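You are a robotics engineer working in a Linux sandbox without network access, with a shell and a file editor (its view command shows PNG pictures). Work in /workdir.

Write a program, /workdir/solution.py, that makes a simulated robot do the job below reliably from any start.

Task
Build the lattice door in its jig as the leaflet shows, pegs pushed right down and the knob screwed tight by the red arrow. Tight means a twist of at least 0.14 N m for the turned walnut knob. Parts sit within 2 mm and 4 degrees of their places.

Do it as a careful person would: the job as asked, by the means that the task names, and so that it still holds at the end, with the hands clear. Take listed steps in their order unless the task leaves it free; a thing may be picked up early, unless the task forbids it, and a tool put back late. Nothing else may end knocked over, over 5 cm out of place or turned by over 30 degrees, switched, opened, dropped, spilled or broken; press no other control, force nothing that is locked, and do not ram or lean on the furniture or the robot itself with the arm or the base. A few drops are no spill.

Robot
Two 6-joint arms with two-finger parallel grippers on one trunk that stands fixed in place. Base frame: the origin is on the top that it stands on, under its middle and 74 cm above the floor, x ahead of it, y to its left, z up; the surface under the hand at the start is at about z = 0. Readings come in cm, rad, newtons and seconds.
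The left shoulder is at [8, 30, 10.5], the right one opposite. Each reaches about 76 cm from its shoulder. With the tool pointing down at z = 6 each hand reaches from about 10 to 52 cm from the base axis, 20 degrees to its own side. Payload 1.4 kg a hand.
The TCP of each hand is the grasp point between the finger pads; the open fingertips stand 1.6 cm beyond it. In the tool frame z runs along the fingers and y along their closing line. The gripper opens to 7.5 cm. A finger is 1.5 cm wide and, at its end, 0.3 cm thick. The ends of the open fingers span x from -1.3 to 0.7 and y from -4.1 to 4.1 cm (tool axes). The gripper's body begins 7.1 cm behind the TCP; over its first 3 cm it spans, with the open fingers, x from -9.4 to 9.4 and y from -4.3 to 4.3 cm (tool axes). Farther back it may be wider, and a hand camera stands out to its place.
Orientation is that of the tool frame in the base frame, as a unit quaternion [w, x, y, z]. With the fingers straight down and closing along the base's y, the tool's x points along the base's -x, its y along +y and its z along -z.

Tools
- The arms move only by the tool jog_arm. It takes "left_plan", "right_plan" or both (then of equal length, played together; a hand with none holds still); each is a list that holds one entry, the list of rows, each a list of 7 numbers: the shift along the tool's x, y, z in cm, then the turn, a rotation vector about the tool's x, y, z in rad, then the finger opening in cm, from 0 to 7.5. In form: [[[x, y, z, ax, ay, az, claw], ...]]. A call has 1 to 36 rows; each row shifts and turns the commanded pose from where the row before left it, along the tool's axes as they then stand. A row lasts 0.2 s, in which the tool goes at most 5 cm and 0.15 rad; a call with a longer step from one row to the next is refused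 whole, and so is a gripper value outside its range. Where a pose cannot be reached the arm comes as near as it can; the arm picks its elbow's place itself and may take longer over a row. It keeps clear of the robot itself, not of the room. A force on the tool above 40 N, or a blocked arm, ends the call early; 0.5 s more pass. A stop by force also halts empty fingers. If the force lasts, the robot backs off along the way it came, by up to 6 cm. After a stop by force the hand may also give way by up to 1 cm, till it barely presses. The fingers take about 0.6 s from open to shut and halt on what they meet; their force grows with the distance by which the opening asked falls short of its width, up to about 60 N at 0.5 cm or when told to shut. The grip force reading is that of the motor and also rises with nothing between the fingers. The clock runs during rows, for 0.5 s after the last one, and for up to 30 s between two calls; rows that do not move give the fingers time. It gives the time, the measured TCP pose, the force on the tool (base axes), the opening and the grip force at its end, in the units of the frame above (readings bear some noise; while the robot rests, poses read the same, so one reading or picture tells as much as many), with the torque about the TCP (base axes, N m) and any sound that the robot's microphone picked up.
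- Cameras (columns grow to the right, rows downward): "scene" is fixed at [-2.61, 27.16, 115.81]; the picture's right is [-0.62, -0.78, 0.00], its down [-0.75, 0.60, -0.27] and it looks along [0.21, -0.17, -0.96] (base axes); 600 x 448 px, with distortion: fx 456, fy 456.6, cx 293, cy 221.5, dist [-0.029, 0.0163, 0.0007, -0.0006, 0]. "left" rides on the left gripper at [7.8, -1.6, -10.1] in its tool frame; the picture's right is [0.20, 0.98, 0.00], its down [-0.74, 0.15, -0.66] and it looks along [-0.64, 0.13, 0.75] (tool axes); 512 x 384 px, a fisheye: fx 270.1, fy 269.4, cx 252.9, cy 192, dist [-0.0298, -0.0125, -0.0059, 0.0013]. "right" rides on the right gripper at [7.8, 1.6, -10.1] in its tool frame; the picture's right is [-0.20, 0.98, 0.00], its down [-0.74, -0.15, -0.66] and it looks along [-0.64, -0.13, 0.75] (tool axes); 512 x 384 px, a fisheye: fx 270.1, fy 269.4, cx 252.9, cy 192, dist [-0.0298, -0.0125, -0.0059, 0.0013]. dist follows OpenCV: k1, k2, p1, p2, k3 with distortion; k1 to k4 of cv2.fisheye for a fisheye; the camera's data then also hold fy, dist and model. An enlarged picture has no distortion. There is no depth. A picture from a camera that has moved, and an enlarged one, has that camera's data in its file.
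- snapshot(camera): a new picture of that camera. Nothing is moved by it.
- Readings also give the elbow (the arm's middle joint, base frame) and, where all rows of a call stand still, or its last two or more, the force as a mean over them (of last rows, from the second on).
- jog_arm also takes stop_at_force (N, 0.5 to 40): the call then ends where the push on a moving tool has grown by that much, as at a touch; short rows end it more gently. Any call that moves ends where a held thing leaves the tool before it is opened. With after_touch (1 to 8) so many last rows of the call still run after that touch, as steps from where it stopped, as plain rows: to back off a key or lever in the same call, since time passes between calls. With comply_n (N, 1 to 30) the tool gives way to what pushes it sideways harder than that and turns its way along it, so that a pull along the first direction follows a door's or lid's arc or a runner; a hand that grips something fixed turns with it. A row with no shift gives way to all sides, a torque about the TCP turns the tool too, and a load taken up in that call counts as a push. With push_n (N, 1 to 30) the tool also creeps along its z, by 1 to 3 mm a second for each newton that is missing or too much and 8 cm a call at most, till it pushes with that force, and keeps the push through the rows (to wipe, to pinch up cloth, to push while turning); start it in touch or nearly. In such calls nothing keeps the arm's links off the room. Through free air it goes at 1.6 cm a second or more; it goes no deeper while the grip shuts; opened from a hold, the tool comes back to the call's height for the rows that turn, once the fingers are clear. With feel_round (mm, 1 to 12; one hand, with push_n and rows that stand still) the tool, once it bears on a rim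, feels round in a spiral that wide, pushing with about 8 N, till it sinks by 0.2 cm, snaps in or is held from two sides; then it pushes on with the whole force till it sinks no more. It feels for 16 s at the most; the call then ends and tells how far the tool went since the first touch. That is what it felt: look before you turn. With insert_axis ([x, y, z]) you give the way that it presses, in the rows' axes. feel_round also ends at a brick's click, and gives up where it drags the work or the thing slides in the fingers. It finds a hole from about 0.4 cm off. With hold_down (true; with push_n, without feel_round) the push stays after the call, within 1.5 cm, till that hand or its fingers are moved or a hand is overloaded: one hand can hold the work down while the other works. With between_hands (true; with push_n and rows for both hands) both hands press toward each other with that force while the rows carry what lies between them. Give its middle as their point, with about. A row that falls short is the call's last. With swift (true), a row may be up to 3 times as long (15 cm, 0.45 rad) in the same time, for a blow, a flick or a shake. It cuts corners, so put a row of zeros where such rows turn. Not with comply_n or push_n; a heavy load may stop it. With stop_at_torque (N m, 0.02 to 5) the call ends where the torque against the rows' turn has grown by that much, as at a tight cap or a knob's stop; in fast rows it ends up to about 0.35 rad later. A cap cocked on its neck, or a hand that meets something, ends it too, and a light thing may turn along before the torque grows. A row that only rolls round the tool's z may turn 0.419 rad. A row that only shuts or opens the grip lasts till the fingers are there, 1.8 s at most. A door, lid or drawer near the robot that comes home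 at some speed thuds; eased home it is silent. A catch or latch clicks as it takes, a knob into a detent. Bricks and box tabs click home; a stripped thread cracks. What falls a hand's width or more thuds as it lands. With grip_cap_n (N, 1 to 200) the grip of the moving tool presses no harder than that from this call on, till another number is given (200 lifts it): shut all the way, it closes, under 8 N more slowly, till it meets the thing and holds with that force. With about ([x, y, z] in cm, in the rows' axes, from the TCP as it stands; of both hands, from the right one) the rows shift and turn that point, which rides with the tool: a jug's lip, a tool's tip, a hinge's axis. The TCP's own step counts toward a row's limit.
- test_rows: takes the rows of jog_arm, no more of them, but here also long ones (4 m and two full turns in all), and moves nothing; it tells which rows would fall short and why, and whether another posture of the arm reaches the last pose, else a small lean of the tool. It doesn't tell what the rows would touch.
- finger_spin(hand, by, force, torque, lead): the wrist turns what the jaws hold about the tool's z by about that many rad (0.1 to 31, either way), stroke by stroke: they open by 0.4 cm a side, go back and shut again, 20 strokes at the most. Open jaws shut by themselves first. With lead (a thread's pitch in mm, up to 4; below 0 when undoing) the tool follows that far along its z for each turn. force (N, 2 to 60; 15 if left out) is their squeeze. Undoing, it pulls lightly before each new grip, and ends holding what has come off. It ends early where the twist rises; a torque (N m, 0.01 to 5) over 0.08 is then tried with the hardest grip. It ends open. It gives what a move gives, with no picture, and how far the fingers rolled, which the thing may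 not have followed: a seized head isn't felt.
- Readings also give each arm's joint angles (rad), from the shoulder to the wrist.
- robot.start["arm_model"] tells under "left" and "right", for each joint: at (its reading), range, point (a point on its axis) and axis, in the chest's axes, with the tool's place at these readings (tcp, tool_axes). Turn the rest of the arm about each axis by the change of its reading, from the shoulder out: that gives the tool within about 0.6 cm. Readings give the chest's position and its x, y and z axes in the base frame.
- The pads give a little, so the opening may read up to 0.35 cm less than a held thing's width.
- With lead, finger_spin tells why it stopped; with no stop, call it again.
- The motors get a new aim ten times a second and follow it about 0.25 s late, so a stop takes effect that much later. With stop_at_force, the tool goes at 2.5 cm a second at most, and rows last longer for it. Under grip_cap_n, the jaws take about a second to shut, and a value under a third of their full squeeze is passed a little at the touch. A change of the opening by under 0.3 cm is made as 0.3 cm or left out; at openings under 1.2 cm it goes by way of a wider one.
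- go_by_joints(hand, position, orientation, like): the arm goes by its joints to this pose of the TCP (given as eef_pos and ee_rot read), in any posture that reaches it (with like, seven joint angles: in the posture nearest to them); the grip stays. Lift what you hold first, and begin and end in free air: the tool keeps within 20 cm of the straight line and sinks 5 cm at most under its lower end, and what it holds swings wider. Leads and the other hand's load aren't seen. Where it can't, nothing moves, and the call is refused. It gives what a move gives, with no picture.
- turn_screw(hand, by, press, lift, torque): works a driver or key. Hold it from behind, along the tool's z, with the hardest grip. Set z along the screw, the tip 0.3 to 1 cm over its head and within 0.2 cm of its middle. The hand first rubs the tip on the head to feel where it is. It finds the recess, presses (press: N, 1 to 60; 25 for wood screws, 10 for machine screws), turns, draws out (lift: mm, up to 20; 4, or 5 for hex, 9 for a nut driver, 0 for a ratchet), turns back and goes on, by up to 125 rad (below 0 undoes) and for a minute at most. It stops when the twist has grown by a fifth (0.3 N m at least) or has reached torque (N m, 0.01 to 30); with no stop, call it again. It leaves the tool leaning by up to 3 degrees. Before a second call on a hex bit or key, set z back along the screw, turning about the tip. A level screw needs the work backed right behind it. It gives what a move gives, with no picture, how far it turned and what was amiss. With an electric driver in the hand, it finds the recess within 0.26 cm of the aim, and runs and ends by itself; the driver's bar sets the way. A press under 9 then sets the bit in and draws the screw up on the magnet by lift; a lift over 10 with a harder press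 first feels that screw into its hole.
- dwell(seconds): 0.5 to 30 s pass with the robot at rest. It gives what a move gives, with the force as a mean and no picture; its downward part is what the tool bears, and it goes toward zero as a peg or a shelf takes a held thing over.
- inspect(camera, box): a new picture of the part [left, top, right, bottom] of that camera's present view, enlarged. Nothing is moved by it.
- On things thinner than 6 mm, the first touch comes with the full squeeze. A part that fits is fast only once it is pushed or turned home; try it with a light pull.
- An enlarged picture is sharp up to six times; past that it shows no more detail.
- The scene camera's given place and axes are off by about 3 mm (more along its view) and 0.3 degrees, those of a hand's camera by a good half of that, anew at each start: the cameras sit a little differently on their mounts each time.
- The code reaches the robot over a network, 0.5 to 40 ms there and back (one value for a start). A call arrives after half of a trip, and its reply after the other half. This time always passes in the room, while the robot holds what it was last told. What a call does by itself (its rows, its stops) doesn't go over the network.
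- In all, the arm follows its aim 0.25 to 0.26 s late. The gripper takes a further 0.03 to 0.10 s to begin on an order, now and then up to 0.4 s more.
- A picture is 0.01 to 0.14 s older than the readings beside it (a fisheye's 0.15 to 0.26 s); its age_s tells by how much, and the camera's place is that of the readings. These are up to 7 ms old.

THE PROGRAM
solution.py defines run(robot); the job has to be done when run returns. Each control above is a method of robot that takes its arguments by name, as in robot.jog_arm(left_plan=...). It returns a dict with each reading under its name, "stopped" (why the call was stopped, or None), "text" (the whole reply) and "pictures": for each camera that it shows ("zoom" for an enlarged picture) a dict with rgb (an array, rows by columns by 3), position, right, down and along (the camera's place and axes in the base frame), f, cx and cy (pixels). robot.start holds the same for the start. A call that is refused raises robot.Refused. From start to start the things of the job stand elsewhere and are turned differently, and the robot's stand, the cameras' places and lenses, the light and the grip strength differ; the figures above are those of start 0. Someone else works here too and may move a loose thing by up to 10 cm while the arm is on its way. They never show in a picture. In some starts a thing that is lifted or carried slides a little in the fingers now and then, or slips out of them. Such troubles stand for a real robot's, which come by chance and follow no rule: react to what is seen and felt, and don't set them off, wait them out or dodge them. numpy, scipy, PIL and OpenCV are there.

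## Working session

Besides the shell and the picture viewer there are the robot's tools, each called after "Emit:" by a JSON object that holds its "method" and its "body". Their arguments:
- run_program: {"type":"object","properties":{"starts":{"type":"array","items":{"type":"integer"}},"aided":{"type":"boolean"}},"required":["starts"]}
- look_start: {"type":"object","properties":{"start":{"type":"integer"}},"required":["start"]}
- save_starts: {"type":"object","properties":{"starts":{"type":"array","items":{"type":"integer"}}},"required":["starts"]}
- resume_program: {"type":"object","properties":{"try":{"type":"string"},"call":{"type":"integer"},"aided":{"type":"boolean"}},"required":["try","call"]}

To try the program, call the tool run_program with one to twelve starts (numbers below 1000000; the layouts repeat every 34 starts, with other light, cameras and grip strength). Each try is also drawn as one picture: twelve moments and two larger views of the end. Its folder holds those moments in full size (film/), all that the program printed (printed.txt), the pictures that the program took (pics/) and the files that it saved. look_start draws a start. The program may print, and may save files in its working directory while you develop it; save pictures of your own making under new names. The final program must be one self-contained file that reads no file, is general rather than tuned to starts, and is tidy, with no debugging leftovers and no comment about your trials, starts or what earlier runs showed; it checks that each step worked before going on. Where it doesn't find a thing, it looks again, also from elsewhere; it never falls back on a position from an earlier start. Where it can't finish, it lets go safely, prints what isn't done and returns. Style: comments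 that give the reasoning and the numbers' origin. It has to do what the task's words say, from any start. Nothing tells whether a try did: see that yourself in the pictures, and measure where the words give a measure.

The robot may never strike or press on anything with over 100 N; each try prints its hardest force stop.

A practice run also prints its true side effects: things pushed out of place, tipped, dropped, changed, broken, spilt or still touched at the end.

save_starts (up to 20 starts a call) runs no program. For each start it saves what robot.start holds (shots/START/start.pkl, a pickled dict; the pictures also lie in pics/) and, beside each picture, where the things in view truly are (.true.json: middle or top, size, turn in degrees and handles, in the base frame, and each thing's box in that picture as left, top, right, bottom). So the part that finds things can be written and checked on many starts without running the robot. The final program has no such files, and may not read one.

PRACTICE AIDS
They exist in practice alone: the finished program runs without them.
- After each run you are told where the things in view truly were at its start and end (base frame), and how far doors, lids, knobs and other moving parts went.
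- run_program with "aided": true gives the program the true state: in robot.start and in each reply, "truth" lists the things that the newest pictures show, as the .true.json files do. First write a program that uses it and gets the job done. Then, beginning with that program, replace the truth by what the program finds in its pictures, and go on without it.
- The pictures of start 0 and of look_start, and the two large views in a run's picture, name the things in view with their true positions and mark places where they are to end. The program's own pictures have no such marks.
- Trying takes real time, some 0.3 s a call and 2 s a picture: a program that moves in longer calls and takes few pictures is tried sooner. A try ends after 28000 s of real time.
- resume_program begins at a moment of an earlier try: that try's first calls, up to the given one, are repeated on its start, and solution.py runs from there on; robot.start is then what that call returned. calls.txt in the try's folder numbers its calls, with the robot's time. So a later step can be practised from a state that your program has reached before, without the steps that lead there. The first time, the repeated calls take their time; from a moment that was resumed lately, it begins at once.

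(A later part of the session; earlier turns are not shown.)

Emit:
{"method": "run_program", "body": {"starts": [34,35,36,38,40,41,45,46,47,50,51,52]}}

```text
start 34: the program ran to its end; ended at 5217 s after 6285 calls; force stops 0; side effects: none; picture: runs/045_start34/film.png
truly, at the start (base frame, cm): studded cherry stile middle [29.1, 36.9, 1.2], turned 4.0 degrees; cherry door rail middle [26.5, 51.0, 0.8], turned -175.0 degrees; plain cherry stile middle [36.3, 42.4, 0.8], turned -180.0 degrees; cherry door rail middle [26.8, 62.9, 0.8], turned -19.0 degrees; long lattice bar middle [49.7, 3.9, 0.6], turned -101.0 degrees; long lattice bar middle [33.5, -5.5, 1.5], turned 0.0 degrees; short lattice bar middle [33.5, -8.5, 1.5], turned 0.0 degrees; short lattice bar middle [14.1, -26.5, 0.6], turned 97.0 degrees; short lattice bar middle [33.5, -14.5, 1.5], turned 0.0 degrees; pointed walnut brace middle [45.6, -33.4, 0.6], turned -42.0 degrees; walnut peg middle [27.8, -22.0, 2.3], turned 179.0 degrees; pointed walnut brace middle [60.0, -17.2, 0.6], turned -79.0 degrees; walnut peg middle [27.7, -37.5, 1.4], turned -71.0 degrees; pointed walnut brace middle [46.6, -17.0, 0.2], turned 117.0 degrees; walnut peg middle [39.1, -26.5, 2.3], turned -90.0 degrees; pointed walnut brace middle [20.6, -34.0, 0.6], turned -42.0 degrees
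truly, at the end (base frame, cm): studded cherry stile middle [25.5, 17.0, 2.4], turned -90.0 degrees; cherry door rail middle [34.1, 28.0, 2.0], turned 180.0 degrees; plain cherry stile middle [42.6, 16.9, 2.0], turned 90.0 degrees; cherry door rail middle [34.0, 5.9, 2.0], turned 0.0 degrees; long lattice bar middle [31.5, 17.0, 2.2], turned 90.0 degrees; long lattice bar middle [36.5, 17.0, 2.2], turned -90.0 degrees; short lattice bar middle [34.0, 17.0, 2.2], turned 0.0 degrees; short lattice bar middle [34.0, 22.0, 2.2], turned 180.0 degrees; short lattice bar middle [34.0, 12.0, 2.2], turned 180.0 degrees; pointed walnut brace middle [29.0, 24.5, 2.2], turned -135.0 degrees; walnut peg middle [25.4, 6.0, 2.6], turned 146.0 degrees; pointed walnut brace middle [39.0, 24.4, 2.2], turned -45.0 degrees; walnut peg middle [42.6, 5.9, 2.6], turned 169.0 degrees; pointed walnut brace middle [39.0, 9.5, 2.2], turned -135.0 degrees; walnut peg middle [42.6, 28.0, 2.6], turned 56.0 degrees; pointed walnut brace middle [29.1, 9.5, 2.2], turned -45.0 degrees
The door is built.

start 35: the program ran to its end; ended at 2075 s after 3374 calls; force stops 0; side effects: none; picture: runs/045_start35/film.png
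truly, at the start (base frame, cm): studded cherry stile middle [33.9, 31.1, 1.2], turned -1.0 degrees; cherry door rail middle [35.8, 44.0, 0.8], turned 176.0 degrees; plain cherry stile middle [34.1, 36.9, 0.8], turned -7.0 degrees; cherry door rail middle [22.6, 57.8, 0.8], turned 65.0 degrees; long lattice bar middle [58.0, -19.5, 0.6], turned -112.0 degrees; long lattice bar middle [14.1, -3.2, 0.6], turned -62.0 degrees; short lattice bar middle [30.2, -39.7, 1.1], turned -82.0 degrees; short lattice bar middle [33.5, -16.5, 1.5], turned 0.0 degrees; short lattice bar middle [44.2, -15.2, 1.5], turned 84.0 degrees; pointed walnut brace middle [29.3, -13.6, 1.5], turned -180.0 degrees; walnut peg middle [33.1, -26.9, 2.3], turned -8.0 degrees; pointed walnut brace middle [28.3, -27.3, 1.5], turned 0.0 degrees; walnut peg middle [35.8, -31.5, 2.3], turned -90.0 degrees; pointed walnut brace middle [35.0, -21.3, 1.5], turned 178.0 degrees; walnut peg middle [50.9, -36.1, 1.4], turned -74.0 degrees; pointed walnut brace middle [18.8, -41.4, 0.6], turned 144.0 degrees
truly, at the end (base frame, cm): studded cherry stile middle [25.5, 12.0, 2.4], turned -90.0 degrees; cherry door rail middle [34.1, 23.1, 2.0], turned 180.0 degrees; plain cherry stile middle [42.6, 11.9, 2.0], turned 90.0 degrees; cherry door rail middle [34.0, 0.9, 2.0], turned 0.0 degrees; long lattice bar middle [36.6, 12.0, 2.2], turned 90.0 degrees; long lattice bar middle [31.6, 12.0, 2.2], turned -90.0 degrees; short lattice bar middle [34.0, 7.0, 2.2], turned 0.0 degrees; short lattice bar middle [34.0, 12.0, 2.2], turned 180.0 degrees; short lattice bar middle [34.1, 17.0, 2.2], turned 180.0 degrees; pointed walnut brace middle [29.1, 4.5, 2.2], turned -45.0 degrees; walnut peg middle [25.4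, 1.0, 2.6], turned 56.0 degrees; pointed walnut brace middle [39.0, 4.4, 2.2], turned -135.0 degrees; walnut peg middle [25.5, 23.1, 2.6], turned 56.0 degrees; pointed walnut brace middle [29.1, 19.5, 2.2], turned 44.0 degrees; walnut peg middle [42.6, 23.0, 2.6], turned 169.0 degrees; pointed walnut brace middle [39.1, 19.5, 2.2], turned -45.0 degrees
The door is built.

start 36: the program ran to its end; ended at 1964 s after 3342 calls; force stops 0; side effects: none; picture: runs/045_start36/film.png
truly, at the start (base frame, cm): studded cherry stile middle [26.9, 41.5, 1.2], turned -4.0 degrees; cherry door rail middle [30.6, 53.1, 0.8], turned 180.0 degrees; plain cherry stile middle [33.8, 48.1, 0.8], turned -1.0 degrees; cherry door rail middle [29.8, 69.8, 0.8], turned -137.0 degrees; long lattice bar middle [49.1, -21.8, 0.6], turned 75.0 degrees; long lattice bar middle [33.5, -0.5, 1.5], turned 0.0 degrees; short lattice bar middle [33.5, -3.5, 1.5], turned 0.0 degrees; short lattice bar middle [31.2, -10.3, 1.5], turned -169.0 degrees; short lattice bar middle [12.0, 13.3, 0.6], turned 178.0 degrees; pointed walnut brace middle [33.7, -16.6, 1.5], turned 52.0 degrees; pointed walnut brace middle [32.8, -26.7, 0.6], turned -173.0 degrees; walnut peg middle [35.8, -21.5, 2.3], turned -90.0 degrees; pointed walnut brace middle [55.4, -5.3, 0.6], turned -132.0 degrees; walnut peg middle [28.6, -29.6, 1.4], turned -136.0 degrees; pointed walnut brace middle [20.2, -5.4, 1.1], turned -1.0 degrees; walnut peg middle [39.3, -29.6, 1.4], turned 72.0 degrees
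truly, at the end (base frame, cm): studded cherry stile middle [25.5, 22.0, 2.4], turned -90.0 degrees; cherry door rail middle [34.0, 10.9, 2.0], turned 0.0 degrees; plain cherry stile middle [42.6, 21.9, 2.0], turned 90.0 degrees; cherry door rail middle [34.1, 33.1, 2.0], turned 180.0 degrees; long lattice bar middle [36.5, 21.9, 2.2], turned 90.0 degrees; long lattice bar middle [31.6, 22.0, 2.2], turned -90.0 degrees; short lattice bar middle [34.0, 17.0, 2.2], turned 0.0 degrees; short lattice bar middle [34.1, 27.0, 2.2], turned 0.0 degrees; short lattice bar middle [34.0, 22.0, 2.2], turned 180.0 degrees; pointed walnut brace middle [39.1, 14.5, 2.2], turned -136.0 degrees; pointed walnut brace middle [29.1, 29.5, 2.2], turned 45.0 degrees; walnut peg middle [42.6, 10.9, 2.6], turned 79.0 degrees; pointed walnut brace middle [39.1, 29.4, 2.2], turned -45.0 degrees; walnut peg middle [25.4, 11.0, 2.6], turned 11.0 degrees; pointed walnut brace middle [29.1, 14.5, 2.2], turned -45.0 degrees; walnut peg middle [42.6, 33.0, 2.6], turned -146.0 degrees
The door is built.

start 38: the program ran to its end; ended at 2146 s after 4742 calls; force stops 0; side effects: none; picture: runs/045_start38/film.png
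truly, at the start (base frame, cm): studded cherry stile middle [32.7, 42.1, 1.2], turned 2.0 degrees; cherry door rail middle [32.5, 53.3, 0.8], turned -180.0 degrees; plain cherry stile middle [34.4, 47.3, 0.8], turned -2.0 degrees; cherry door rail middle [27.4, 67.2, 0.8], turned 9.0 degrees; long lattice bar middle [17.4, 4.1, 0.6], turned -90.0 degrees; long lattice bar middle [61.0, -23.2, 0.6], turned 59.0 degrees; short lattice bar middle [47.5, -30.0, 0.6], turned 54.0 degrees; short lattice bar middle [49.6, 19.8, 0.6], turned -87.0 degrees; short lattice bar middle [10.6, -17.2, 0.6], turned 3.0 degrees; pointed walnut brace middle [35.8, -32.2, 0.6], turned 179.0 degrees; walnut peg middle [28.7, -11.9, 2.3], turned -104.0 degrees; pointed walnut brace middle [15.4, -30.4, 0.6], turned -121.0 degrees; walnut peg middle [36.6, -20.6, 2.3], turned -90.0 degrees; pointed walnut brace middle [47.1, -5.8, 1.2], turned -7.0 degrees; walnut peg middle [40.0, -16.1, 2.3], turned -180.0 degrees; pointed walnut brace middle [37.9, -26.4, 0.6], turned 3.0 degrees
truly, at the end (base frame, cm): studded cherry stile middle [25.5, 22.0, 2.4], turned -90.0 degrees; cherry door rail middle [34.1, 33.0, 2.0], turned 180.0 degrees; plain cherry stile middle [42.6, 21.9, 2.0], turned 90.0 degrees; cherry door rail middle [34.0, 10.9, 2.0], turned 0.0 degrees; long lattice bar middle [31.5, 22.0, 2.2], turned -90.0 degrees; long lattice bar middle [36.5, 21.9, 2.2], turned 90.0 degrees; short lattice bar middle [34.0, 17.0, 2.2], turned 180.0 degrees; short lattice bar middle [34.0, 22.0, 2.2], turned 0.0 degrees; short lattice bar middle [34.0, 26.9, 2.2], turned 180.0 degrees; pointed walnut brace middle [29.1, 29.5, 2.2], turned 45.0 degrees; walnut peg middle [25.4,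 10.9, 2.6], turned 34.0 degrees; pointed walnut brace middle [39.0, 29.4, 2.2], turned 135.0 degrees; pointed walnut brace middle [39.1, 14.5, 2.2], turned -136.0 degrees; walnut peg middle [42.6, 10.9, 2.6], turned 56.0 degrees; pointed walnut brace middle [29.0, 14.5, 2.2], turned 135.0 degrees; walnut peg middle [42.6, 33.0, 2.6], turned 56.0 degrees
The door is built.

start 40: the program ran to its end; ended at 1963 s after 2743 calls; force stops 0; side effects: none; picture: runs/045_start40/film.png
truly, at the start (base frame, cm): studded cherry stile middle [39.8, 21.6, 1.2], turned 4.0 degrees; cherry door rail middle [32.5, 33.3, 0.8], turned -180.0 degrees; plain cherry stile middle [32.6, 28.7, 0.8], turned -2.0 degrees; cherry door rail middle [41.8, 47.5, 0.8], turned -149.0 degrees; long lattice bar middle [17.7, -14.0, 0.6], turned -88.0 degrees; long lattice bar middle [33.5, -20.5, 1.5], turned 0.0 degrees; short lattice bar middle [53.9, -37.7, 0.6], turned 58.0 degrees; short lattice bar middle [33.5, -26.5, 1.5], turned 0.0 degrees; short lattice bar middle [33.5, -29.5, 1.5], turned 0.0 degrees; pointed walnut brace middle [45.6, -41.9, 0.2], turned 79.0 degrees; walnut peg middle [17.6, -33.3, 1.4], turned -86.0 degrees; pointed walnut brace middle [28.7, -51.7, 0.6], turned 31.0 degrees; walnut peg middle [35.8, -41.5, 2.3], turned -90.0 degrees; pointed walnut brace middle [49.8, -14.8, 0.6], turned 147.0 degrees; walnut peg middle [32.9, -46.3, 1.4], turned -63.0 degrees; pointed walnut brace middle [21.4, -39.3, 0.2], turned -90.0 degrees
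truly, at the end (base frame, cm): studded cherry stile middle [25.5, 2.0, 2.4], turned -90.0 degrees; cherry door rail middle [34.0, -9.1, 2.0], turned 0.0 degrees; plain cherry stile middle [42.6, 1.9, 2.0], turned 90.0 degrees; cherry door rail middle [34.1, 13.1, 2.0], turned 180.0 degrees; long lattice bar middle [31.6, 2.0, 2.2], turned -90.0 degrees; long lattice bar middle [36.6, 2.0, 2.2], turned 90.0 degrees; short lattice bar middle [34.0, 2.0, 2.2], turned 180.0 degrees; short lattice bar middle [34.0, 7.0, 2.2], turned 0.0 degrees; short lattice bar middle [34.0, -3.0, 2.2], turned 0.0 degrees; pointed walnut brace middle [39.0, -5.5, 2.2], turned 45.0 degrees; walnut peg middle [25.4, -9.0, 2.6], turned -79.0 degrees; pointed walnut brace middle [29.1, -5.5, 2.2], turned 135.0 degrees; walnut peg middle [42.6, 13.0, 2.6], turned 34.0 degrees; pointed walnut brace middle [29.1, 9.5, 2.2], turned -136.0 degrees; walnut peg middle [25.5, 13.1, 2.6], turned 78.0 degrees; pointed walnut brace middle [39.0, 9.5, 2.2], turned -45.0 degrees
The door is built.

start 41: the program ran to its end; ended at 1800 s after 2735 calls; force stops 0; side effects: none; picture: runs/045_start41/film.png
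truly, at the start (base frame, cm): studded cherry stile middle [33.9, 31.0, 1.2], turned 0.0 degrees; cherry door rail middle [33.7, 43.2, 0.8], turned -176.0 degrees; plain cherry stile middle [33.4, 38.2, 0.8], turned 0.0 degrees; cherry door rail middle [22.4, 55.3, 0.8], turned 45.0 degrees; long lattice bar middle [35.4, -6.6, 1.5], turned 0.0 degrees; long lattice bar middle [35.4, -9.6, 1.5], turned 0.0 degrees; short lattice bar middle [10.5, -10.5, 0.6], turned -111.0 degrees; short lattice bar middle [47.2, -15.9, 1.4], turned 176.0 degrees; short lattice bar middle [51.3, -18.6, 1.2], turned -1.0 degrees; pointed walnut brace middle [30.2, -42.6, 0.6], turned -72.0 degrees; walnut peg middle [34.5, -30.6, 2.3], turned -90.0 degrees; pointed walnut brace middle [14.2, 2.6, 0.6], turned 164.0 degrees; walnut peg middle [37.8, -30.6, 2.3], turned -90.0 degrees; pointed walnut brace middle [22.1, -32.9, 1.1], turned 25.0 degrees; walnut peg middle [41.1, -30.6, 2.3], turned -90.0 degrees; pointed walnut brace middle [19.1, -39.0, 0.6], turned 119.0 degrees
truly, at the end (base frame, cm): studded cherry stile middle [25.5, 12.1, 2.4], turned -90.0 degrees; cherry door rail middle [34.1, 23.1, 2.0], turned 180.0 degrees; plain cherry stile middle [42.6, 11.9, 2.0], turned 90.0 degrees; cherry door rail middle [34.0, 1.0, 2.0], turned 0.0 degrees; long lattice bar middle [31.5, 12.1, 2.2], turned -90.0 degrees; long lattice bar middle [36.5, 12.0, 2.2], turned -90.0 degrees; short lattice bar middle [34.0, 12.0, 2.2], turned 0.0 degrees; short lattice bar middle [34.1, 17.0, 2.2], turned 0.0 degrees; short lattice bar middle [34.0, 7.0, 2.2], turned 0.0 degrees; pointed walnut brace middle [29.0, 19.5, 2.2], turned -135.0 degrees; walnut peg middle [25.4, 1.0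, 2.6], turned -34.0 degrees; pointed walnut brace middle [29.0, 4.5, 2.2], turned 135.0 degrees; walnut peg middle [25.5, 23.1, 2.6], turned 33.0 degrees; pointed walnut brace middle [39.1, 4.5, 2.2], turned -135.0 degrees; walnut peg middle [42.6, 0.9, 2.6], turned 79.0 degrees; pointed walnut brace middle [39.0, 19.5, 2.2], turned -46.0 degrees
The door is built.

start 45: the program ran to its end; ended at 1921 s after 3269 calls; force stops 0; side effects: none; picture: runs/045_start45/film.png
truly, at the start (base frame, cm): studded cherry stile middle [26.1, 41.1, 1.2], turned -173.0 degrees; cherry door rail middle [35.9, 53.2, 0.8], turned 177.0 degrees; plain cherry stile middle [34.9, 48.0, 0.8], turned 3.0 degrees; cherry door rail middle [25.7, 61.0, 0.8], turned -176.0 degrees; long lattice bar middle [62.2, -19.0, 0.6], turned -120.0 degrees; long lattice bar middle [12.7, -3.6, 0.6], turned 106.0 degrees; short lattice bar middle [34.9, 3.7, 1.5], turned 20.0 degrees; short lattice bar middle [33.5, -6.5, 1.5], turned 0.0 degrees; short lattice bar middle [33.5, -9.5, 1.5], turned 0.0 degrees; pointed walnut brace middle [57.2, -0.3, 0.6], turned -165.0 degrees; walnut peg middle [28.2, -26.6, 1.4], turned -171.0 degrees; pointed walnut brace middle [21.5, -26.9, 0.6], turned -16.0 degrees; walnut peg middle [36.3, -32.3, 1.4], turned -48.0 degrees; pointed walnut brace middle [62.7, -5.2, 0.6], turned -29.0 degrees; walnut peg middle [39.1, -21.5, 2.3], turned -90.0 degrees; pointed walnut brace middle [48.9, -3.1, 0.6], turned -121.0 degrees
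truly, at the end (base frame, cm): studded cherry stile middle [25.5, 22.0, 2.4], turned -90.0 degrees; cherry door rail middle [34.0, 10.9, 2.0], turned 0.0 degrees; plain cherry stile middle [42.6, 21.9, 2.0], turned 90.0 degrees; cherry door rail middle [34.1, 33.0, 2.0], turned 180.0 degrees; long lattice bar middle [36.5, 22.0, 2.2], turned -90.0 degrees; long lattice bar middle [31.5, 22.0, 2.2], turned 90.0 degrees; short lattice bar middle [34.0, 22.0, 2.2], turned 0.0 degrees; short lattice bar middle [34.0, 17.0, 2.2], turned 0.0 degrees; short lattice bar middle [34.0, 27.0, 2.2], turned 0.0 degrees; pointed walnut brace middle [39.1, 14.5, 2.2], turned 45.0 degrees; walnut peg middle [25.4, 11.0, 2.6], turned -11.0 degrees; pointed walnut brace middle [29.0, 14.5, 2.2], turned 135.0 degrees; pointed walnut brace middle [39.1, 29.5, 2.2], turned 135.0 degrees; walnut peg middle [42.6, 10.9, 2.6], turned 101.0 degrees; pointed walnut brace middle [29.0, 29.5, 2.2], turned 45.0 degrees; walnut peg middle [42.6, 33.0, 2.6], turned -79.0 degrees
The door is built.

start 46: the program ran to its end; ended at 1787 s after 2374 calls; force stops 0; side effects: none; picture: runs/045_start46/film.png
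truly, at the start (base frame, cm): studded cherry stile middle [34.5, 1.4, 1.2], turned 6.0 degrees; cherry door rail middle [35.8, 13.5, 0.8], turned -174.0 degrees; plain cherry stile middle [28.7, 8.1, 0.8], turned -1.0 degrees; cherry door rail middle [32.7, 22.7, 0.8], turned 156.0 degrees; long lattice bar middle [33.5, -37.5, 1.5], turned 0.0 degrees; long lattice bar middle [6.0, -52.6, 0.6], turned -139.0 degrees; short lattice bar middle [33.5, -43.5, 1.5], turned 0.0 degrees; short lattice bar middle [55.5, -53.8, 0.6], turned -60.0 degrees; short lattice bar middle [33.5, -49.5, 1.5], turned 0.0 degrees; pointed walnut brace middle [24.1, -34.0, 0.6], turned 171.0 degrees; walnut peg middle [28.2, -69.6, 1.4], turned -59.0 degrees; pointed walnut brace middle [36.8, -34.0, 0.6], turned -5.0 degrees; walnut peg middle [37.5, -65.0, 1.4], turned 2.0 degrees; pointed walnut brace middle [53.8, -65.3, 0.6], turned -131.0 degrees; walnut peg middle [39.1, -61.5, 2.3], turned -90.0 degrees; pointed walnut brace middle [31.3, -46.6, 1.5], turned -178.0 degrees
truly, at the end (base frame, cm): studded cherry stile middle [25.5, -17.9, 2.4], turned -90.0 degrees; cherry door rail middle [34.0, -29.1, 2.0], turned 0.0 degrees; plain cherry stile middle [42.6, -18.1, 2.0], turned 90.0 degrees; cherry door rail middle [34.1, -6.9, 2.0], turned 180.0 degrees; long lattice bar middle [31.5, -18.0, 2.2], turned 90.0 degrees; long lattice bar middle [36.5, -18.0, 2.2], turned 90.0 degrees; short lattice bar middle [34.0, -18.0, 2.2], turned 0.0 degrees; short lattice bar middle [34.0, -13.0, 2.2], turned 0.0 degrees; short lattice bar middle [34.0, -23.0, 2.2], turned 0.0 degrees; pointed walnut brace middle [29.1, -10.5, 2.2], turned -135.0 degrees; walnut peg middle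 [42.6, -29.1, 2.6], turned 79.0 degrees; pointed walnut brace middle [39.1, -25.5, 2.2], turned 44.0 degrees; walnut peg middle [42.6, -7.0, 2.6], turned -79.0 degrees; pointed walnut brace middle [39.1, -10.6, 2.2], turned 135.0 degrees; pointed walnut brace middle [29.0, -25.5, 2.2], turned 135.0 degrees; walnut peg middle [25.4, -29.0, 2.6], turned -34.0 degrees
The door is built.

start 47: the program ran to its end; ended at 2036 s after 3357 calls; force stops 0; side effects: none; picture: runs/045_start47/film.png
truly, at the start (base frame, cm): studded cherry stile middle [40.0, 40.6, 1.2], turned 7.0 degrees; cherry door rail middle [13.9, 63.1, 0.8], turned 85.0 degrees; plain cherry stile middle [37.4, 49.4, 0.8], turned -2.0 degrees; cherry door rail middle [41.5, 65.6, 0.8], turned -153.0 degrees; long lattice bar middle [15.6, 7.8, 0.6], turned 162.0 degrees; long lattice bar middle [17.8, 31.3, 0.6], turned 80.0 degrees; short lattice bar middle [12.1, -6.0, 0.6], turned -142.0 degrees; short lattice bar middle [33.5, -6.5, 1.5], turned 0.0 degrees; short lattice bar middle [33.5, -9.5, 1.5], turned 0.0 degrees; pointed walnut brace middle [43.5, -3.2, 1.5], turned -152.0 degrees; walnut peg middle [34.4, -24.7, 1.4], turned 148.0 degrees; pointed walnut brace middle [52.0, -7.7, 0.6], turned -168.0 degrees; walnut peg middle [38.0, -19.5, 2.3], turned 56.0 degrees; pointed walnut brace middle [40.6, -27.9, 0.6], turned -1.0 degrees; walnut peg middle [44.4, -21.2, 2.3], turned -124.0 degrees; pointed walnut brace middle [30.7, -32.5, 0.6], turned 31.0 degrees
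truly, at the end (base frame, cm): studded cherry stile middle [25.5, 22.0, 2.4], turned -90.0 degrees; cherry door rail middle [34.0, 10.9, 2.0], turned 0.0 degrees; plain cherry stile middle [42.6, 21.9, 2.0], turned 90.0 degrees; cherry door rail middle [34.1, 33.1, 2.0], turned 180.0 degrees; long lattice bar middle [31.6, 22.0, 2.2], turned 90.0 degrees; long lattice bar middle [36.5, 22.0, 2.2], turned -90.0 degrees; short lattice bar middle [34.0, 22.0, 2.2], turned 0.0 degrees; short lattice bar middle [34.0, 17.0, 2.2], turned 0.0 degrees; short lattice bar middle [34.1, 27.0, 2.2], turned 0.0 degrees; pointed walnut brace middle [29.1, 14.5, 2.2], turned -45.0 degrees; walnut peg middle [25.4, 11.0, 2.6], turned -56.0 degrees; pointed walnut brace middle [39.0, 29.5, 2.2], turned -45.0 degrees; pointed walnut brace middle [39.0, 14.5, 2.2], turned -135.0 degrees; walnut peg middle [42.6, 10.9, 2.6], turned -11.0 degrees; pointed walnut brace middle [29.1, 29.6, 2.2], turned -136.0 degrees; walnut peg middle [42.6, 33.0, 2.6], turned 11.0 degrees
The door is built.

start 50: the program ran to its end; ended at 2310 s after 3515 calls; force stops 0; side effects: none; picture: runs/045_start50/film.png
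truly, at the start (base frame, cm): studded cherry stile middle [35.3, 0.9, 1.2], turned 173.0 degrees; cherry door rail middle [27.4, 12.6, 0.8], turned 174.0 degrees; plain cherry stile middle [35.1, 7.1, 0.8], turned -1.0 degrees; cherry door rail middle [45.1, 25.3, 0.8], turned -34.0 degrees; long lattice bar middle [48.3, -18.0, 0.3], turned -88.0 degrees; long lattice bar middle [33.5, -40.5, 1.5], turned 0.0 degrees; short lattice bar middle [64.5, -56.6, 0.6], turned -170.0 degrees; short lattice bar middle [17.0, -62.2, 1.1], turned -7.0 degrees; short lattice bar middle [33.5, -49.5, 1.5], turned 0.0 degrees; pointed walnut brace middle [14.0, -13.5, 0.6], turned -4.0 degrees; walnut peg middle [21.9, -66.9, 1.4], turned -112.0 degrees; walnut peg middle [35.8, -61.5, 2.3], turned -90.0 degrees; pointed walnut brace middle [49.5, -36.4, 0.6], turned -55.0 degrees; walnut peg middle [39.1, -61.5, 2.3], turned -90.0 degrees; pointed walnut brace middle [23.4, -71.6, 0.6], turned -47.0 degrees; walnut peg middle [42.4, -61.5, 2.3], turned -90.0 degrees
truly, at the end (base frame, cm): studded cherry stile middle [25.5, -18.1, 2.4], turned -90.0 degrees; cherry door rail middle [34.0, -29.1, 2.0], turned 0.0 degrees; plain cherry stile middle [42.6, -18.1, 2.0], turned 90.0 degrees; cherry door rail middle [34.1, -7.0, 2.0], turned 180.0 degrees; long lattice bar middle [36.5, -18.0, 2.2], turned -90.0 degrees; long lattice bar middle [31.5, -18.0, 2.2], turned 90.0 degrees; short lattice bar middle [34.0, -13.1, 2.2], turned 180.0 degrees; short lattice bar middle [34.0, -23.0, 2.2], turned 0.0 degrees; short lattice bar middle [34.0, -18.0, 2.2], turned 0.0 degrees; pointed walnut brace middle [29.0, -25.5, 2.2], turned -45.0 degrees; pointed walnut brace middle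 [39.0, -10.6, 2.2], turned 135.0 degrees; walnut peg middle [25.4, -29.1, 2.6], turned -124.0 degrees; pointed walnut brace middle [39.0, -25.5, 2.2], turned 46.0 degrees; walnut peg middle [42.6, -29.1, 2.6], turned -56.0 degrees; pointed walnut brace middle [29.1, -10.5, 2.2], turned 44.0 degrees; walnut peg middle [42.6, -7.0, 2.6], turned -34.0 degrees
The door is built.

start 51: the program ran to its end; ended at 1992 s after 3233 calls; force stops 0; side effects: none; picture: runs/045_start51/film.png
truly, at the start (base frame, cm): studded cherry stile middle [26.7, 40.7, 1.2], turned -1.0 degrees; cherry door rail middle [35.5, 54.1, 0.8], turned -178.0 degrees; plain cherry stile middle [32.4, 48.5, 0.8], turned 2.0 degrees; cherry door rail middle [21.9, 71.1, 0.8], turned 80.0 degrees; long lattice bar middle [33.5, 2.5, 1.5], turned 0.0 degrees; long lattice bar middle [33.5, -0.5, 1.5], turned 0.0 degrees; short lattice bar middle [33.5, -3.5, 1.5], turned 0.0 degrees; short lattice bar middle [15.8, -4.4, 0.6], turned 114.0 degrees; short lattice bar middle [33.5, -9.5, 1.5], turned 0.0 degrees; pointed walnut brace middle [20.0, -21.1, 1.1], turned 179.0 degrees; walnut peg middle [24.8, -25.6, 1.4], turned 72.0 degrees; pointed walnut brace middle [55.0, -20.7, 0.6], turned 109.0 degrees; walnut peg middle [41.5, -28.1, 1.4], turned 154.0 degrees; pointed walnut brace middle [43.8, -5.1, 1.5], turned 106.0 degrees; walnut peg middle [39.1, -21.5, 2.3], turned -90.0 degrees; pointed walnut brace middle [55.6, -5.1, 0.6], turned -38.0 degrees
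truly, at the end (base frame, cm): studded cherry stile middle [25.5, 22.1, 2.4], turned -90.0 degrees; cherry door rail middle [34.1, 33.1, 2.0], turned 180.0 degrees; plain cherry stile middle [42.6, 21.9, 2.0], turned 90.0 degrees; cherry door rail middle [34.0, 11.0, 2.0], turned 0.0 degrees; long lattice bar middle [36.5, 22.0, 2.2], turned -90.0 degrees; long lattice bar middle [31.5, 22.0, 2.2], turned -90.0 degrees; short lattice bar middle [34.0, 17.0, 2.2], turned 0.0 degrees; short lattice bar middle [34.0, 22.0, 2.2], turned 180.0 degrees; short lattice bar middle [34.0, 27.0, 2.2], turned 180.0 degrees; pointed walnut brace middle [29.0, 29.5, 2.2], turned 45.0 degrees; walnut peg middle [25.4, 11.0, 2.6], turned 11.0 degrees; pointed walnut brace middle [39.1, 14.5, 2.2], turned -136.0 degrees; walnut peg middle [42.6, 33.0, 2.6], turned -57.0 degrees; pointed walnut brace middle [29.0, 14.5, 2.2], turned 134.0 degrees; walnut peg middle [42.6, 10.9, 2.6], turned 56.0 degrees; pointed walnut brace middle [39.0, 29.4, 2.2], turned 135.0 degrees
The door is built.

start 52: the program ran to its end; ended at 2025 s after 3242 calls; force stops 0; side effects: none; picture: runs/045_start52/film.png
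truly, at the start (base frame, cm): studded cherry stile middle [37.2, 41.6, 1.2], turned -1.0 degrees; cherry door rail middle [34.2, 54.2, 0.8], turned 176.0 degrees; plain cherry stile middle [33.2, 48.5, 0.8], turned -1.0 degrees; cherry door rail middle [44.6, 65.8, 0.8], turned 146.0 degrees; long lattice bar middle [33.5, 2.5, 1.5], turned 0.0 degrees; long lattice bar middle [50.6, 2.7, 0.6], turned 85.0 degrees; short lattice bar middle [38.4, -7.6, 1.5], turned -83.0 degrees; short lattice bar middle [22.4, -9.5, 1.5], turned -86.0 degrees; short lattice bar middle [9.2, 12.3, 0.6], turned -145.0 degrees; pointed walnut brace middle [21.2, -23.1, 0.2], turned 86.0 degrees; walnut peg middle [32.5, -21.5, 2.3], turned -90.0 degrees; pointed walnut brace middle [10.0, -7.4, 0.6], turned -120.0 degrees; walnut peg middle [45.4, -29.0, 1.4], turned -159.0 degrees; pointed walnut brace middle [51.1, -16.0, 0.6], turned 7.0 degrees; walnut peg middle [39.1, -21.5, 2.3], turned -90.0 degrees; pointed walnut brace middle [25.5, -13.4, 1.5], turned 76.0 degrees
truly, at the end (base frame, cm): studded cherry stile middle [25.5, 22.0, 2.4], turned -90.0 degrees; cherry door rail middle [34.0, 10.9, 2.0], turned 0.0 degrees; plain cherry stile middle [42.6, 21.9, 2.0], turned 90.0 degrees; cherry door rail middle [34.1, 33.1, 2.0], turned 180.0 degrees; long lattice bar middle [31.5, 22.0, 2.2], turned -90.0 degrees; long lattice bar middle [36.5, 21.9, 2.2], turned -90.0 degrees; short lattice bar middle [34.1, 27.0, 2.2], turned 180.0 degrees; short lattice bar middle [34.0, 17.0, 2.2], turned 0.0 degrees; short lattice bar middle [34.0, 22.0, 2.2], turned 0.0 degrees; pointed walnut brace middle [39.1, 29.6, 2.2], turned 136.0 degrees; walnut peg middle [25.4, 11.0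, 2.6], turned -148.0 degrees; pointed walnut brace middle [29.0, 14.5, 2.2], turned -45.0 degrees; walnut peg middle [42.6, 10.9, 2.6], turned 11.0 degrees; pointed walnut brace middle [39.1, 14.5, 2.2], turned -136.0 degrees; pointed walnut brace middle [29.1, 29.5, 2.2], turned -135.0 degrees; walnut peg middle [42.6, 33.0, 2.6], turned -146.0 degrees
The door is built.
```

```bash
cd /workdir && for d in runs/045_*; do echo "== $d"; grep -cE "TROUBLE" $d/log.txt; grep -E "TROUBLE|BUG|STOP|OBJECTION" $d/log.txt | cut -c1-200 | head -40; done
```

```text
== runs/045_start34
23
 691 TROUBLE the peg does not go in
 784 TROUBLE the peg does not go in
 877 TROUBLE the peg does not go in
1016 TROUBLE the peg does not go in
1104 TROUBLE the peg does not go in
1199 TROUBLE the peg does not go in
1284 TROUBLE the peg does not go in
1373 TROUBLE the peg does not go in
1457 TROUBLE the peg does not go in
1544 TROUBLE the peg does not go in
1628 TROUBLE the peg does not go in
1709 TROUBLE the peg does not go in
1789 TROUBLE the peg does not go in
1887 TROUBLE the peg does not go in
1974 TROUBLE the peg does not go in
2056 TROUBLE the peg does not go in
2134 TROUBLE the peg does not go in
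2217 TROUBLE the peg does not go in
2308 TROUBLE the peg does not go in
2391 TROUBLE the peg does not go in
2470 TROUBLE the peg does not go in
2551 TROUBLE the peg does not go in
3057 TROUBLE the brace is not to be seen in the fingers
== runs/045_start35
1
1323 TROUBLE the right hand cannot reach its goal
== runs/045_start36
0
== runs/045_start38
1
 896 TROUBLE the long bar is not where it was
== runs/045_start40
0
== runs/045_start41
1
1246 TROUBLE the knob is not where it was
== runs/045_start45
0
== runs/045_start46
2
 427   STOP right stopped in row 5 (right hand): the held thing left the tool; the commanded pose is now the measured one
 427 TROUBLE the right arm was stopped: stopped in row 5 (right hand): the held thing left the tool; the commanded pose is now the measured one
1128 TROUBLE the fingers met something beside the brace
== runs/045_start47
1
 699 TROUBLE the peg does not go in
== runs/045_start50
3
 470 TROUBLE the fingers met something beside the plain stile
 874 TROUBLE the long bar is not where it was
1351 TROUBLE the short bar does not go in
== runs/045_start51
2
 383   STOP left stopped in row 5 (left hand): the held thing left the tool; the commanded pose is now the measured one
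 383 TROUBLE the left arm was stopped: stopped in row 5 (left hand): the held thing left the tool; the commanded pose is now the measured one
 956 TROUBLE the short bar is not where it was
== runs/045_start52
1
 521   STOP left stopped in row 7 (left hand): the held thing left the tool; the commanded pose is now the measured one
 521 TROUBLE the left arm was stopped: stopped in row 7 (left hand): the held thing left the tool; the commanded pose is now the measured one
```

View /workdir/runs/045_start34/film.png

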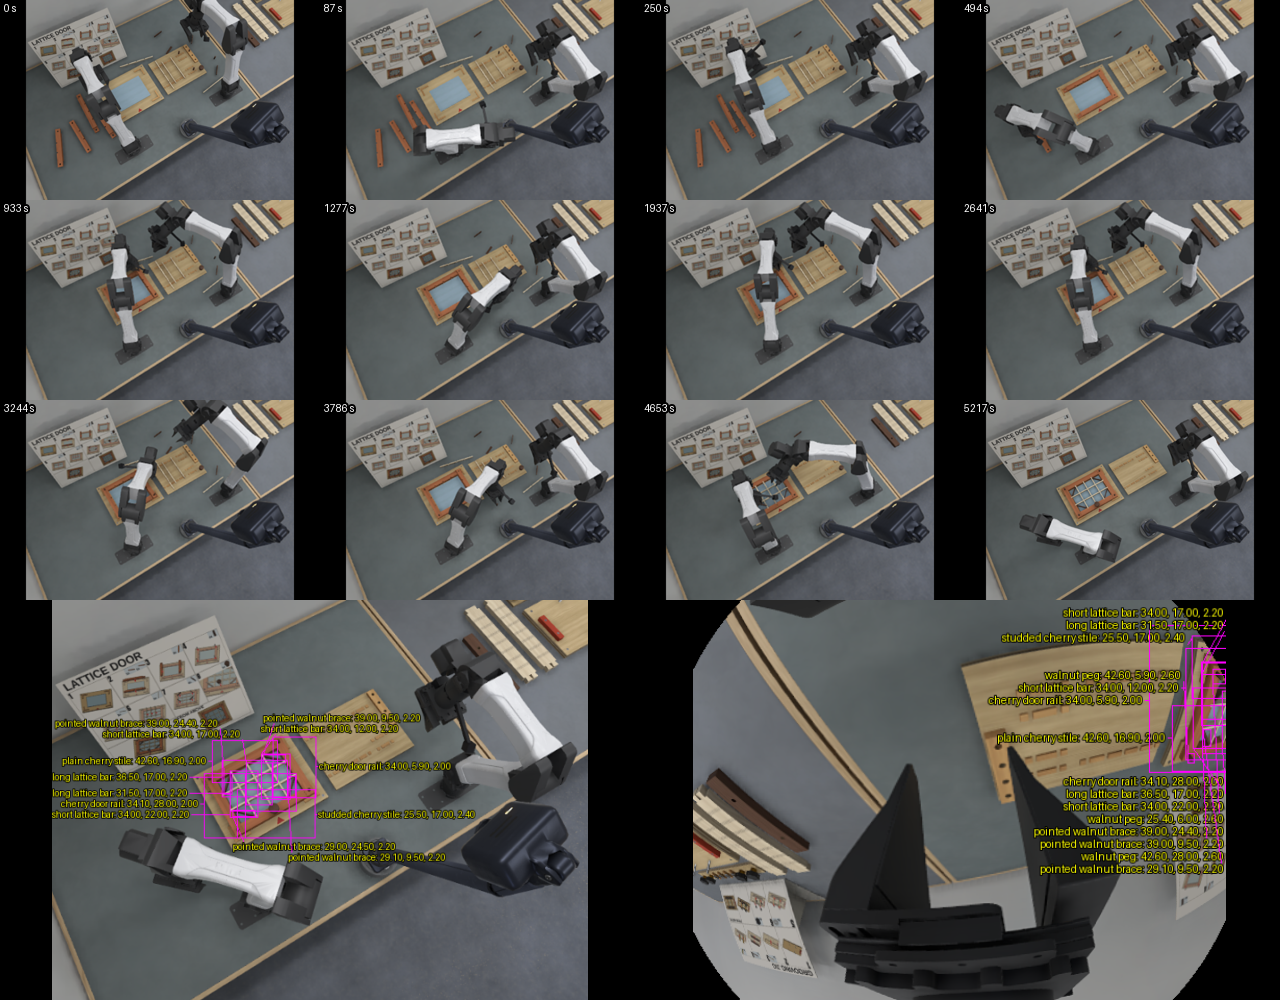

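```bash
cd /workdir && awk '$1>=600 && $1<=900' runs/045_start34/log.txt | cut -c1-220 | head -150
```

```text
 600   tamp [-0.006 -0.409  0.64 ]
 608   refit studded stile 0.58 402 [-0.604 -0.103 -0.14 ] [0.059 0.026]
 608   refit rail 0.40 474 [0.042 1.614 1.11 ] [0.066 0.027]
 608   refit rail 0.57 411 [-0.526 -0.292 -0.254] [0.049 0.032]
 608   refit peg 0.66 18 [-0.053  0.03  -0.   ] [0.104 0.139]
 608   review 0.57 69 1 [[0.0, 0.4, 0.8], [0.0, 0.5, 0.8]]
 608   refit peg 0.65 35 [0.484 0.65  0.   ] [0.072 0.134]
 608 CARRY peg right cost 1.5 +z [ 39.189 -27.073   2.32 ] [15.975  0.292  1.4  ]  spare 2.0  
 611   sight 0.79 37 [ 0.04   0.033 -0.085  0.017  0.034 -2.966] arm [ 0.005 -0.001  0.074] ends True
 612   sight 0.77 37 [ 0.016 -0.031 -0.047  0.007 -0.063 -1.075] arm [-0.005 -0.017  0.041] ends True
 613   grasp miss [-0.017 -0.023 -0.067  0.01   0.14   0.011] sag [-0.054 -0.001 -0.309] 0.0
 613   width 0.65 0.8 60.5
 614   hold 0.78 21 [ 0.018 -0.008  0.01  -0.531  0.73   0.031] sd [0.052 0.015 0.07  0.329 0.39  0.686]
 616   hold 0.51 21 [-0.021 -0.034  0.005  0.031 -0.249  0.019] sd [0.076 0.019 0.106 0.376 0.57  1.028]
 617   set down [-0.003  0.069  0.369  0.189 -0.104 -0.012]
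 619 CARRY peg left cost 0.0 +z [15.971  0.361  1.4  ] None  spare 2.0  
 622   sight 0.49 58 [ 0.106 -0.463  0.02  -0.112  0.081  0.078] arm [-0.006  0.027 -0.024] ends True
 623   sight 0.52 58 [-0.036  0.005  0.021  0.056  0.06   0.481] arm [ 0.028  0.002 -0.028] ends True
 624   grasp miss [ 0.016 -0.029 -0.024 -0.142 -0.004  0.074] sag [ 0.026  0.122 -0.251] 0.0
 624   width 0.65 0.8 59.8
 625   hold 0.44 20 [-0.044  0.032 -0.066  0.001  0.57  -0.01 ] sd [0.056 0.014 0.075 0.293 0.462 0.687]
 628   watched True
 628   attempt 0 [1 1 1] [0. 0. 0. 0. 0. 0.]
 630   align 0.46 680 [-0.061 -0.028 -0.124] [0.014 0.007 0.013 0.047 0.091 0.032]
 631   side 0.45 1191 [ 0.018 -0.002  0.267] eye [-0.378 -0.747  0.547]
 631   hold 0.61 28 [ 0.23   0.001 -0.126 -0.003 -0.772  0.001] sd [0.023 0.012 0.013 0.206 0.714 0.206]
 631   hold 0.58 48 [ 0.026 -0.036 -0.017  0.161 -0.1   -0.002] sd [0.005 0.01  0.007 0.312 0.131 0.683]
 634   align 0.55 549 [0.039 0.027 0.027] [0.011 0.005 0.015 0.052 0.087 0.035]
 634   hold 0.62 20 [-0.004  0.004  0.009  0.04  -0.055  0.006] sd [0.017 0.01  0.025 0.299 0.144 0.686]
 634    above [-0.1 -3.5 19.8] far [-3.5 19.8] roll -17.6
 635          [-0.3 -3.9 18.2] far [-3.9 18.2] roll -17.8
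 636          [-0.3 -3.5 17.4] far [-3.5 17.4] roll -17.7
 636          [-0.6 -3.2 17.1] far [-3.2 17.1] roll -17.5
 637          [-0.6 -2.4 16.3] far [-2.4 16.3] roll -17.4
 638          [-0.  -0.8 16.1] far [-0.8 16.1] roll -17.6
 639          [ 0.5  1.2 17.2] far [ 1.2 17.2] roll -1.0
 640          [-0.1 -0.7 17.1] far [-0.7 17.1] roll -0.9
 643          [ 0.9 -0.1 17.2] far [-0.1 17.2] roll -0.5
 644          [-0.4  0.  30.9] far [ 0.  30.9] roll -0.5
 644   attempt 1 [-1  1  1] [ 0.086  0.127 -0.016 -0.25  -0.03   0.104]
 646   align 0.49 697 [-0.06  -0.051 -0.046] [0.013 0.006 0.017 0.05  0.089 0.034]
 648   side 0.45 1200 [-0.003  0.015  0.005] eye [-0.379 -0.76   0.528]
 648   hold 0.58 29 [-0.032  0.     0.039 -0.003  0.01   0.003] sd [0.019 0.012 0.012 0.206 0.636 0.206]
 648   hold 0.58 49 [-0.002  0.005  0.005  0.034  0.044  0.044] sd [0.005 0.01  0.007 0.303 0.13  0.684]
 650   align 0.55 547 [-0.036  0.153  0.176] [0.011 0.006 0.013 0.064 0.088 0.038]
 650   hold 0.66 20 [ 0.006  0.    -0.002  0.01   0.026  0.005] sd [0.017 0.011 0.025 0.31  0.143 0.686]
 651    above [ 0.3 -3.  20.5] far [-3.  20.5] roll -17.5
 652          [ 0.9 -3.  19. ] far [-3. 19.] roll -17.7
 652          [ 1.  -2.8 18.8] far [-2.8 18.8] roll -17.7
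 653          [ 1.1 -2.5 18.4] far [-2.5 18.4] roll -17.7
 654          [ 1.2 -2.4 18.1] far [-2.4 18.1] roll -17.7
 654          [ 0.4  0.4 16.9] far [ 0.4 16.9] roll -17.4
 656          [-0.6  1.  17.2] far [ 1.  17.2] roll -0.8
 657          [ 0.  -0.8 17.4] far [-0.8 17.4] roll -0.8
 659          [ 0.5 -0.8 17.3] far [-0.8 17.3] roll -0.5
 660          [-0.2 -1.6 33.1] far [-1.6 33.1] roll -0.9
 660   attempt 2 [1 1 1] [ 0.167  0.054 -0.039 -0.273 -0.263  0.148]
 662   align 0.48 693 [ 0.017  0.004 -0.05 ] [0.014 0.006 0.017 0.05  0.085 0.033]
 663   side 0.45 1206 [0.01  0.013 0.003] eye [-0.388 -0.758  0.524]
 663   hold 0.62 29 [-0.01   0.     0.046 -0.    -0.146  0.002] sd [0.018 0.012 0.012 0.206 0.609 0.206]
 663   hold 0.57 49 [-0.014  0.014 -0.009  0.378  0.167  0.01 ] sd [0.005 0.012 0.007 0.344 0.136 0.685]
 666   align 0.56 550 [-0.06   0.135  0.206] [0.012 0.006 0.02  0.065 0.087 0.037]
 666   hold 0.65 20 [ 0.001 -0.01  -0.005 -0.282  0.049 -0.007] sd [0.017 0.011 0.025 0.304 0.143 0.686]
 666    above [ 1.  -3.4 22. ] far [-3.4 22. ] roll -17.5
 667          [ 0.2 -4.2 20. ] far [-4.2 20. ] roll -18.0
 668          [-0.1 -4.  19.5] far [-4.  19.5] roll -18.0
 668          [-0.4 -4.  19.1] far [-4.  19.1] roll -18.0
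 669          [-0.4 -3.4 18.3] far [-3.4 18.3] roll -17.7
 670          [-0.8 -1.9 18.1] far [-1.9 18.1] roll -17.9
 671          [-0.4 -0.5 17. ] far [-0.5 17. ] roll -0.8
 672          [-0.3 -1.2 16.9] far [-1.2 16.9] roll -0.7
 674          [ 0.4 -0.6 16.9] far [-0.6 16.9] roll -0.4
 675          [-0.3 -0.5 32.2] far [-0.5 32.2] roll -0.5
 675   attempt 3 [-1  1  1] [ 0.065  0.049 -0.169 -0.055 -0.179  0.16 ]
 677   align 0.49 684 [-0.022 -0.059 -0.092] [0.011 0.006 0.015 0.046 0.076 0.031]
 678   side 0.44 1195 [ 0.012  0.011 -0.001] eye [-0.379 -0.754  0.537]
 678   hold 0.60 29 [ 0.016  0.    -0.01  -0.002 -0.327  0.002] sd [0.02  0.012 0.012 0.206 0.635 0.206]
 678   hold 0.60 49 [-0.007  0.01  -0.004  0.29   0.191  0.06 ] sd [0.005 0.012 0.006 0.34  0.134 0.685]
 680   align 0.55 557 [-0.018  0.162  0.177] [0.012 0.006 0.02  0.069 0.086 0.037]
 680   hold 0.67 20 [ 0.006 -0.003 -0.008 -0.15   0.069  0.008] sd [0.017 0.011 0.025 0.315 0.143 0.686]
 681    above [ 0.3 -2.1 21.1] far [-2.1 21.1] roll -17.4
 682          [ 1.1 -2.2 18.1] far [-2.2 18.1] roll -17.5
 683          [ 1.3 -2.  17.5] far [-2.  17.5] roll -17.4
 683          [ 1.  -2.  17.5] far [-2.  17.5] roll -17.5
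 684          [ 0.9 -1.8 17. ] far [-1.8 17. ] roll -17.4
 685          [ 0.4 -0.4 16.9] far [-0.4 16.9] roll -17.5
 686          [-0.5  0.  16.5] far [ 0.  16.5] roll -1.1
 687          [-0.1 -1.5 16.7] far [-1.5 16.7] roll -0.9
 690          [-0.  -0.9 16.7] far [-0.9 16.7] roll -0.9
 691          [-0.7 -0.6 32. ] far [-0.6 32. ] roll -0.6
 691 TROUBLE the peg does not go in
 695   hold 0.40 20 [-0.097 -0.025 -0.001 -0.396  0.001 -0.023] sd [0.078 0.018 0.111 0.371 0.617 1.028]
 697   set down [ 0.002 -0.061  0.159 -0.224 -0.151 -0.15 ]
 699   bearings right 1 [-0.286 -0.356 -0.086]
 702   bearings right 1 [-0.021 -0.119 -0.147]
 706 id [15.378 -1.629  0.6  ] 2 [('peg', '+z', 248, (166, 128, 0.5, 0.2)), ('peg', '+z', 140, (144, 19, 0.5, 0.2))] []
 706 [0, 0, 0, 2, 3, 4, 2, 1] kno+z(26,-26,2.1) sho+z(34,-15,1.5) sho+z(34,-9,1.5) lon+z(34,-6,1.5) bra+y(47,-18,0.2) bra+z(45,-34,0.6) peg+z(27,-38,1.4) bra+z(20,-34,0.6) sho+z(14,-26,0.6) bra+z(60,-19,0.6) lon+z(51,3,0
 711 CARRY peg left cost 0.2 +z [15.408 -1.503  1.4  ] None  spare 2.0  
 714   sight 0.54 58 [-0.273  0.166  0.024  0.05  -0.067 -1.718] arm [-0.008  0.017 -0.04 ] ends True
 715   sight 0.50 58 [0.044 0.008 0.018 0.053 0.    0.476] arm [ 0.032 -0.012 -0.012] ends True
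 716   grasp miss [0.021 0.03  0.046 0.07  0.37  0.158] sag [-0.148 -0.065 -0.162] 0.0
 716   width 0.65 0.8 59.8
 717   hold 0.33 22 [-0.006  0.012 -0.029  0.239  0.32   0.004] sd [0.056 0.016 0.076 0.357 0.462 0.687]
 721   watched True
 721   attempt 0 [1 1 1] [0. 0. 0. 0. 0. 0.]
 723   align 0.51 699 [-0.036  0.098  0.019] [0.011 0.006 0.015 0.044 0.075 0.03 ]
 724   side 0.46 1205 [ 0.128 -0.022  0.229] eye [-0.389 -0.76   0.521]
 724   hold 0.63 31 [ 0.101  0.001  0.015 -0.004 -0.354  0.003] sd [0.017 0.012 0.012 0.206 0.517 0.206]
 724   hold 0.54 52 [-0.003  0.01   0.01  -0.008 -0.049  0.039] sd [0.005 0.011 0.007 0.314 0.13  0.685]
 726   align 0.52 561 [-0.056  0.117  0.322] [0.014 0.006 0.02  0.069 0.096 0.044]
 726   hold 0.58 21 [ 0.029 -0.003 -0.022  0.243  0.168 -0.004] sd [0.018 0.013 0.025 0.348 0.144 0.685]
 727    above [-0.1 -3.1 21.7] far [-3.1 21.7] roll -17.8
 728          [-1.4 -2.4 18.7] far [-2.4 18.7] roll -17.5
 728          [-0.8 -2.  18. ] far [-2. 18.] roll -17.3
 729          [-0.7 -1.7 17.6] far [-1.7 17.6] roll -17.2
 730          [-0.6 -1.4 17.4] far [-1.4 17.4] roll -17.2
 731          [-0.6 -0.4 17. ] far [-0.4 17. ] roll -17.5
 732          [ 0.6 -0.5 16.5] far [-0.5 16.5] roll -0.7
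 733          [ 0.6 -1.6 16.5] far [-1.6 16.5] roll -0.6
 735          [ 0.2 -1.4 16.7] far [-1.4 16.7] roll -0.4
 736          [ 0.1 -1.4 33. ] far [-1.4 33. ] roll -0.4
 736   attempt 1 [-1  1  1] [ 0.044  0.013 -0.227  0.251 -0.138  0.05 ]
 738   align 0.51 693 [-0.03  -0.014 -0.061] [0.012 0.006 0.015 0.048 0.084 0.032]
 739   side 0.44 1209 [-0.015  0.01   0.026] eye [-0.393 -0.756  0.523]
 739   hold 0.62 31 [ 0.036  0.001  0.004 -0.003 -0.428  0.003] sd [0.017 0.012 0.012 0.206 0.523 0.206]
 739   hold 0.52 53 [-0.013  0.028 -0.011  0.845  0.105  0.061] sd [0.006 0.014 0.007 0.384 0.146 0.685]
 742   align 0.52 577 [-0.072  0.205  0.334] [0.011 0.005 0.015 0.064 0.09  0.038]
 742   hold 0.56 21 [-0.001 -0.01  -0.012 -0.27   0.077  0.034] sd [0.017 0.014 0.026 0.38  0.147 0.686]
 742    above [ 0.5 -2.5 22.8] far [-2.5 22.8] roll -17.7
 743          [ 1.8 -2.9 19.9] far [-2.9 19.9] roll -17.7
 744          [ 1.8 -2.5 19.4] far [-2.5 19.4] roll -17.6
 745          [ 1.9 -2.2 19.1] far [-2.2 19.1] roll -17.6
 745          [ 1.9 -2.1 18.4] far [-2.1 18.4] roll -17.5
 746          [ 1.2  0.5 17.8] far [ 0.5 17.8] roll -17.3
 748          [-0.3 -0.1 16.9] far [-0.1 16.9] roll -0.7
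 748          [ 0.2 -1.7 16.8] far [-1.7 16.8] roll -0.7
 751          [-0.7 -0.5 16.9] far [-0.5 16.9] roll -0.2
 752          [-0.8 -1.7 30.8] far [-1.7 30.8] roll -0.4
 752   attempt 2 [1 1 1] [ 0.024 -0.035 -0.411  0.184 -0.094 -0.002]
 754   align 0.50 684 [-0.028 -0.068 -0.141] [0.013 0.006 0.016 0.049 0.087 0.033]
 755   side 0.43 1200 [-0.011  0.006  0.003] eye [-0.39  -0.749  0.536]
 755   hold 0.60 31 [ 0.011  0.001  0.007 -0.006  0.151  0.003] sd [0.017 0.012 0.013 0.206 0.525 0.206]
 755   hold 0.55 53 [-0.01   0.017 -0.006  0.431  0.079  0.073] sd [0.005 0.013 0.007 0.361 0.139 0.685]
 758   align 0.52 574 [-0.1    0.197  0.358] [0.012 0.005 0.014 0.062 0.092 0.037]
 758   hold 0.59 21 [-0.005 -0.023 -0.003 -0.594  0.027 -0.02 ] sd [0.018 0.012 0.025 0.336 0.146 0.685]
 758    above [-0.7 -2.6 23.1] far [-2.6 23.1] roll -17.5
 759          [-2.1 -3.  20.3] far [-3.  20.3] roll -17.9
 760          [-2.2 -2.8 19.6] far [-2.8 19.6] roll -17.7
 761          [-2.3 -2.7 19.4] far [-2.7 19.4] roll -17.9
 761          [-2.1 -2.7 18.9] far [-2.7 18.9] roll -17.7
```

```bash
cd /workdir && ls parts; wc -l parts/*; grep -n "does not go in" parts/*
```

```text
00_head.py
10_shapes.py
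15_things.py
20_vision.py
30_arm.py
40_bench.py
50_survey.py
60_handling.py
70_plan.py
80_fitting.py
85_knob.py
90_job.py
   103 parts/00_head.py
    85 parts/10_shapes.py
   215 parts/15_things.py
   249 parts/20_vision.py
   388 parts/30_arm.py
   217 parts/40_bench.py
   525 parts/50_survey.py
   227 parts/60_handling.py
   221 parts/70_plan.py
   274 parts/80_fitting.py
   112 parts/85_knob.py
   176 parts/90_job.py
  2792 total
parts/80_fitting.py:236:    raise Trouble(f"the {arm.load.name} does not go in")
```

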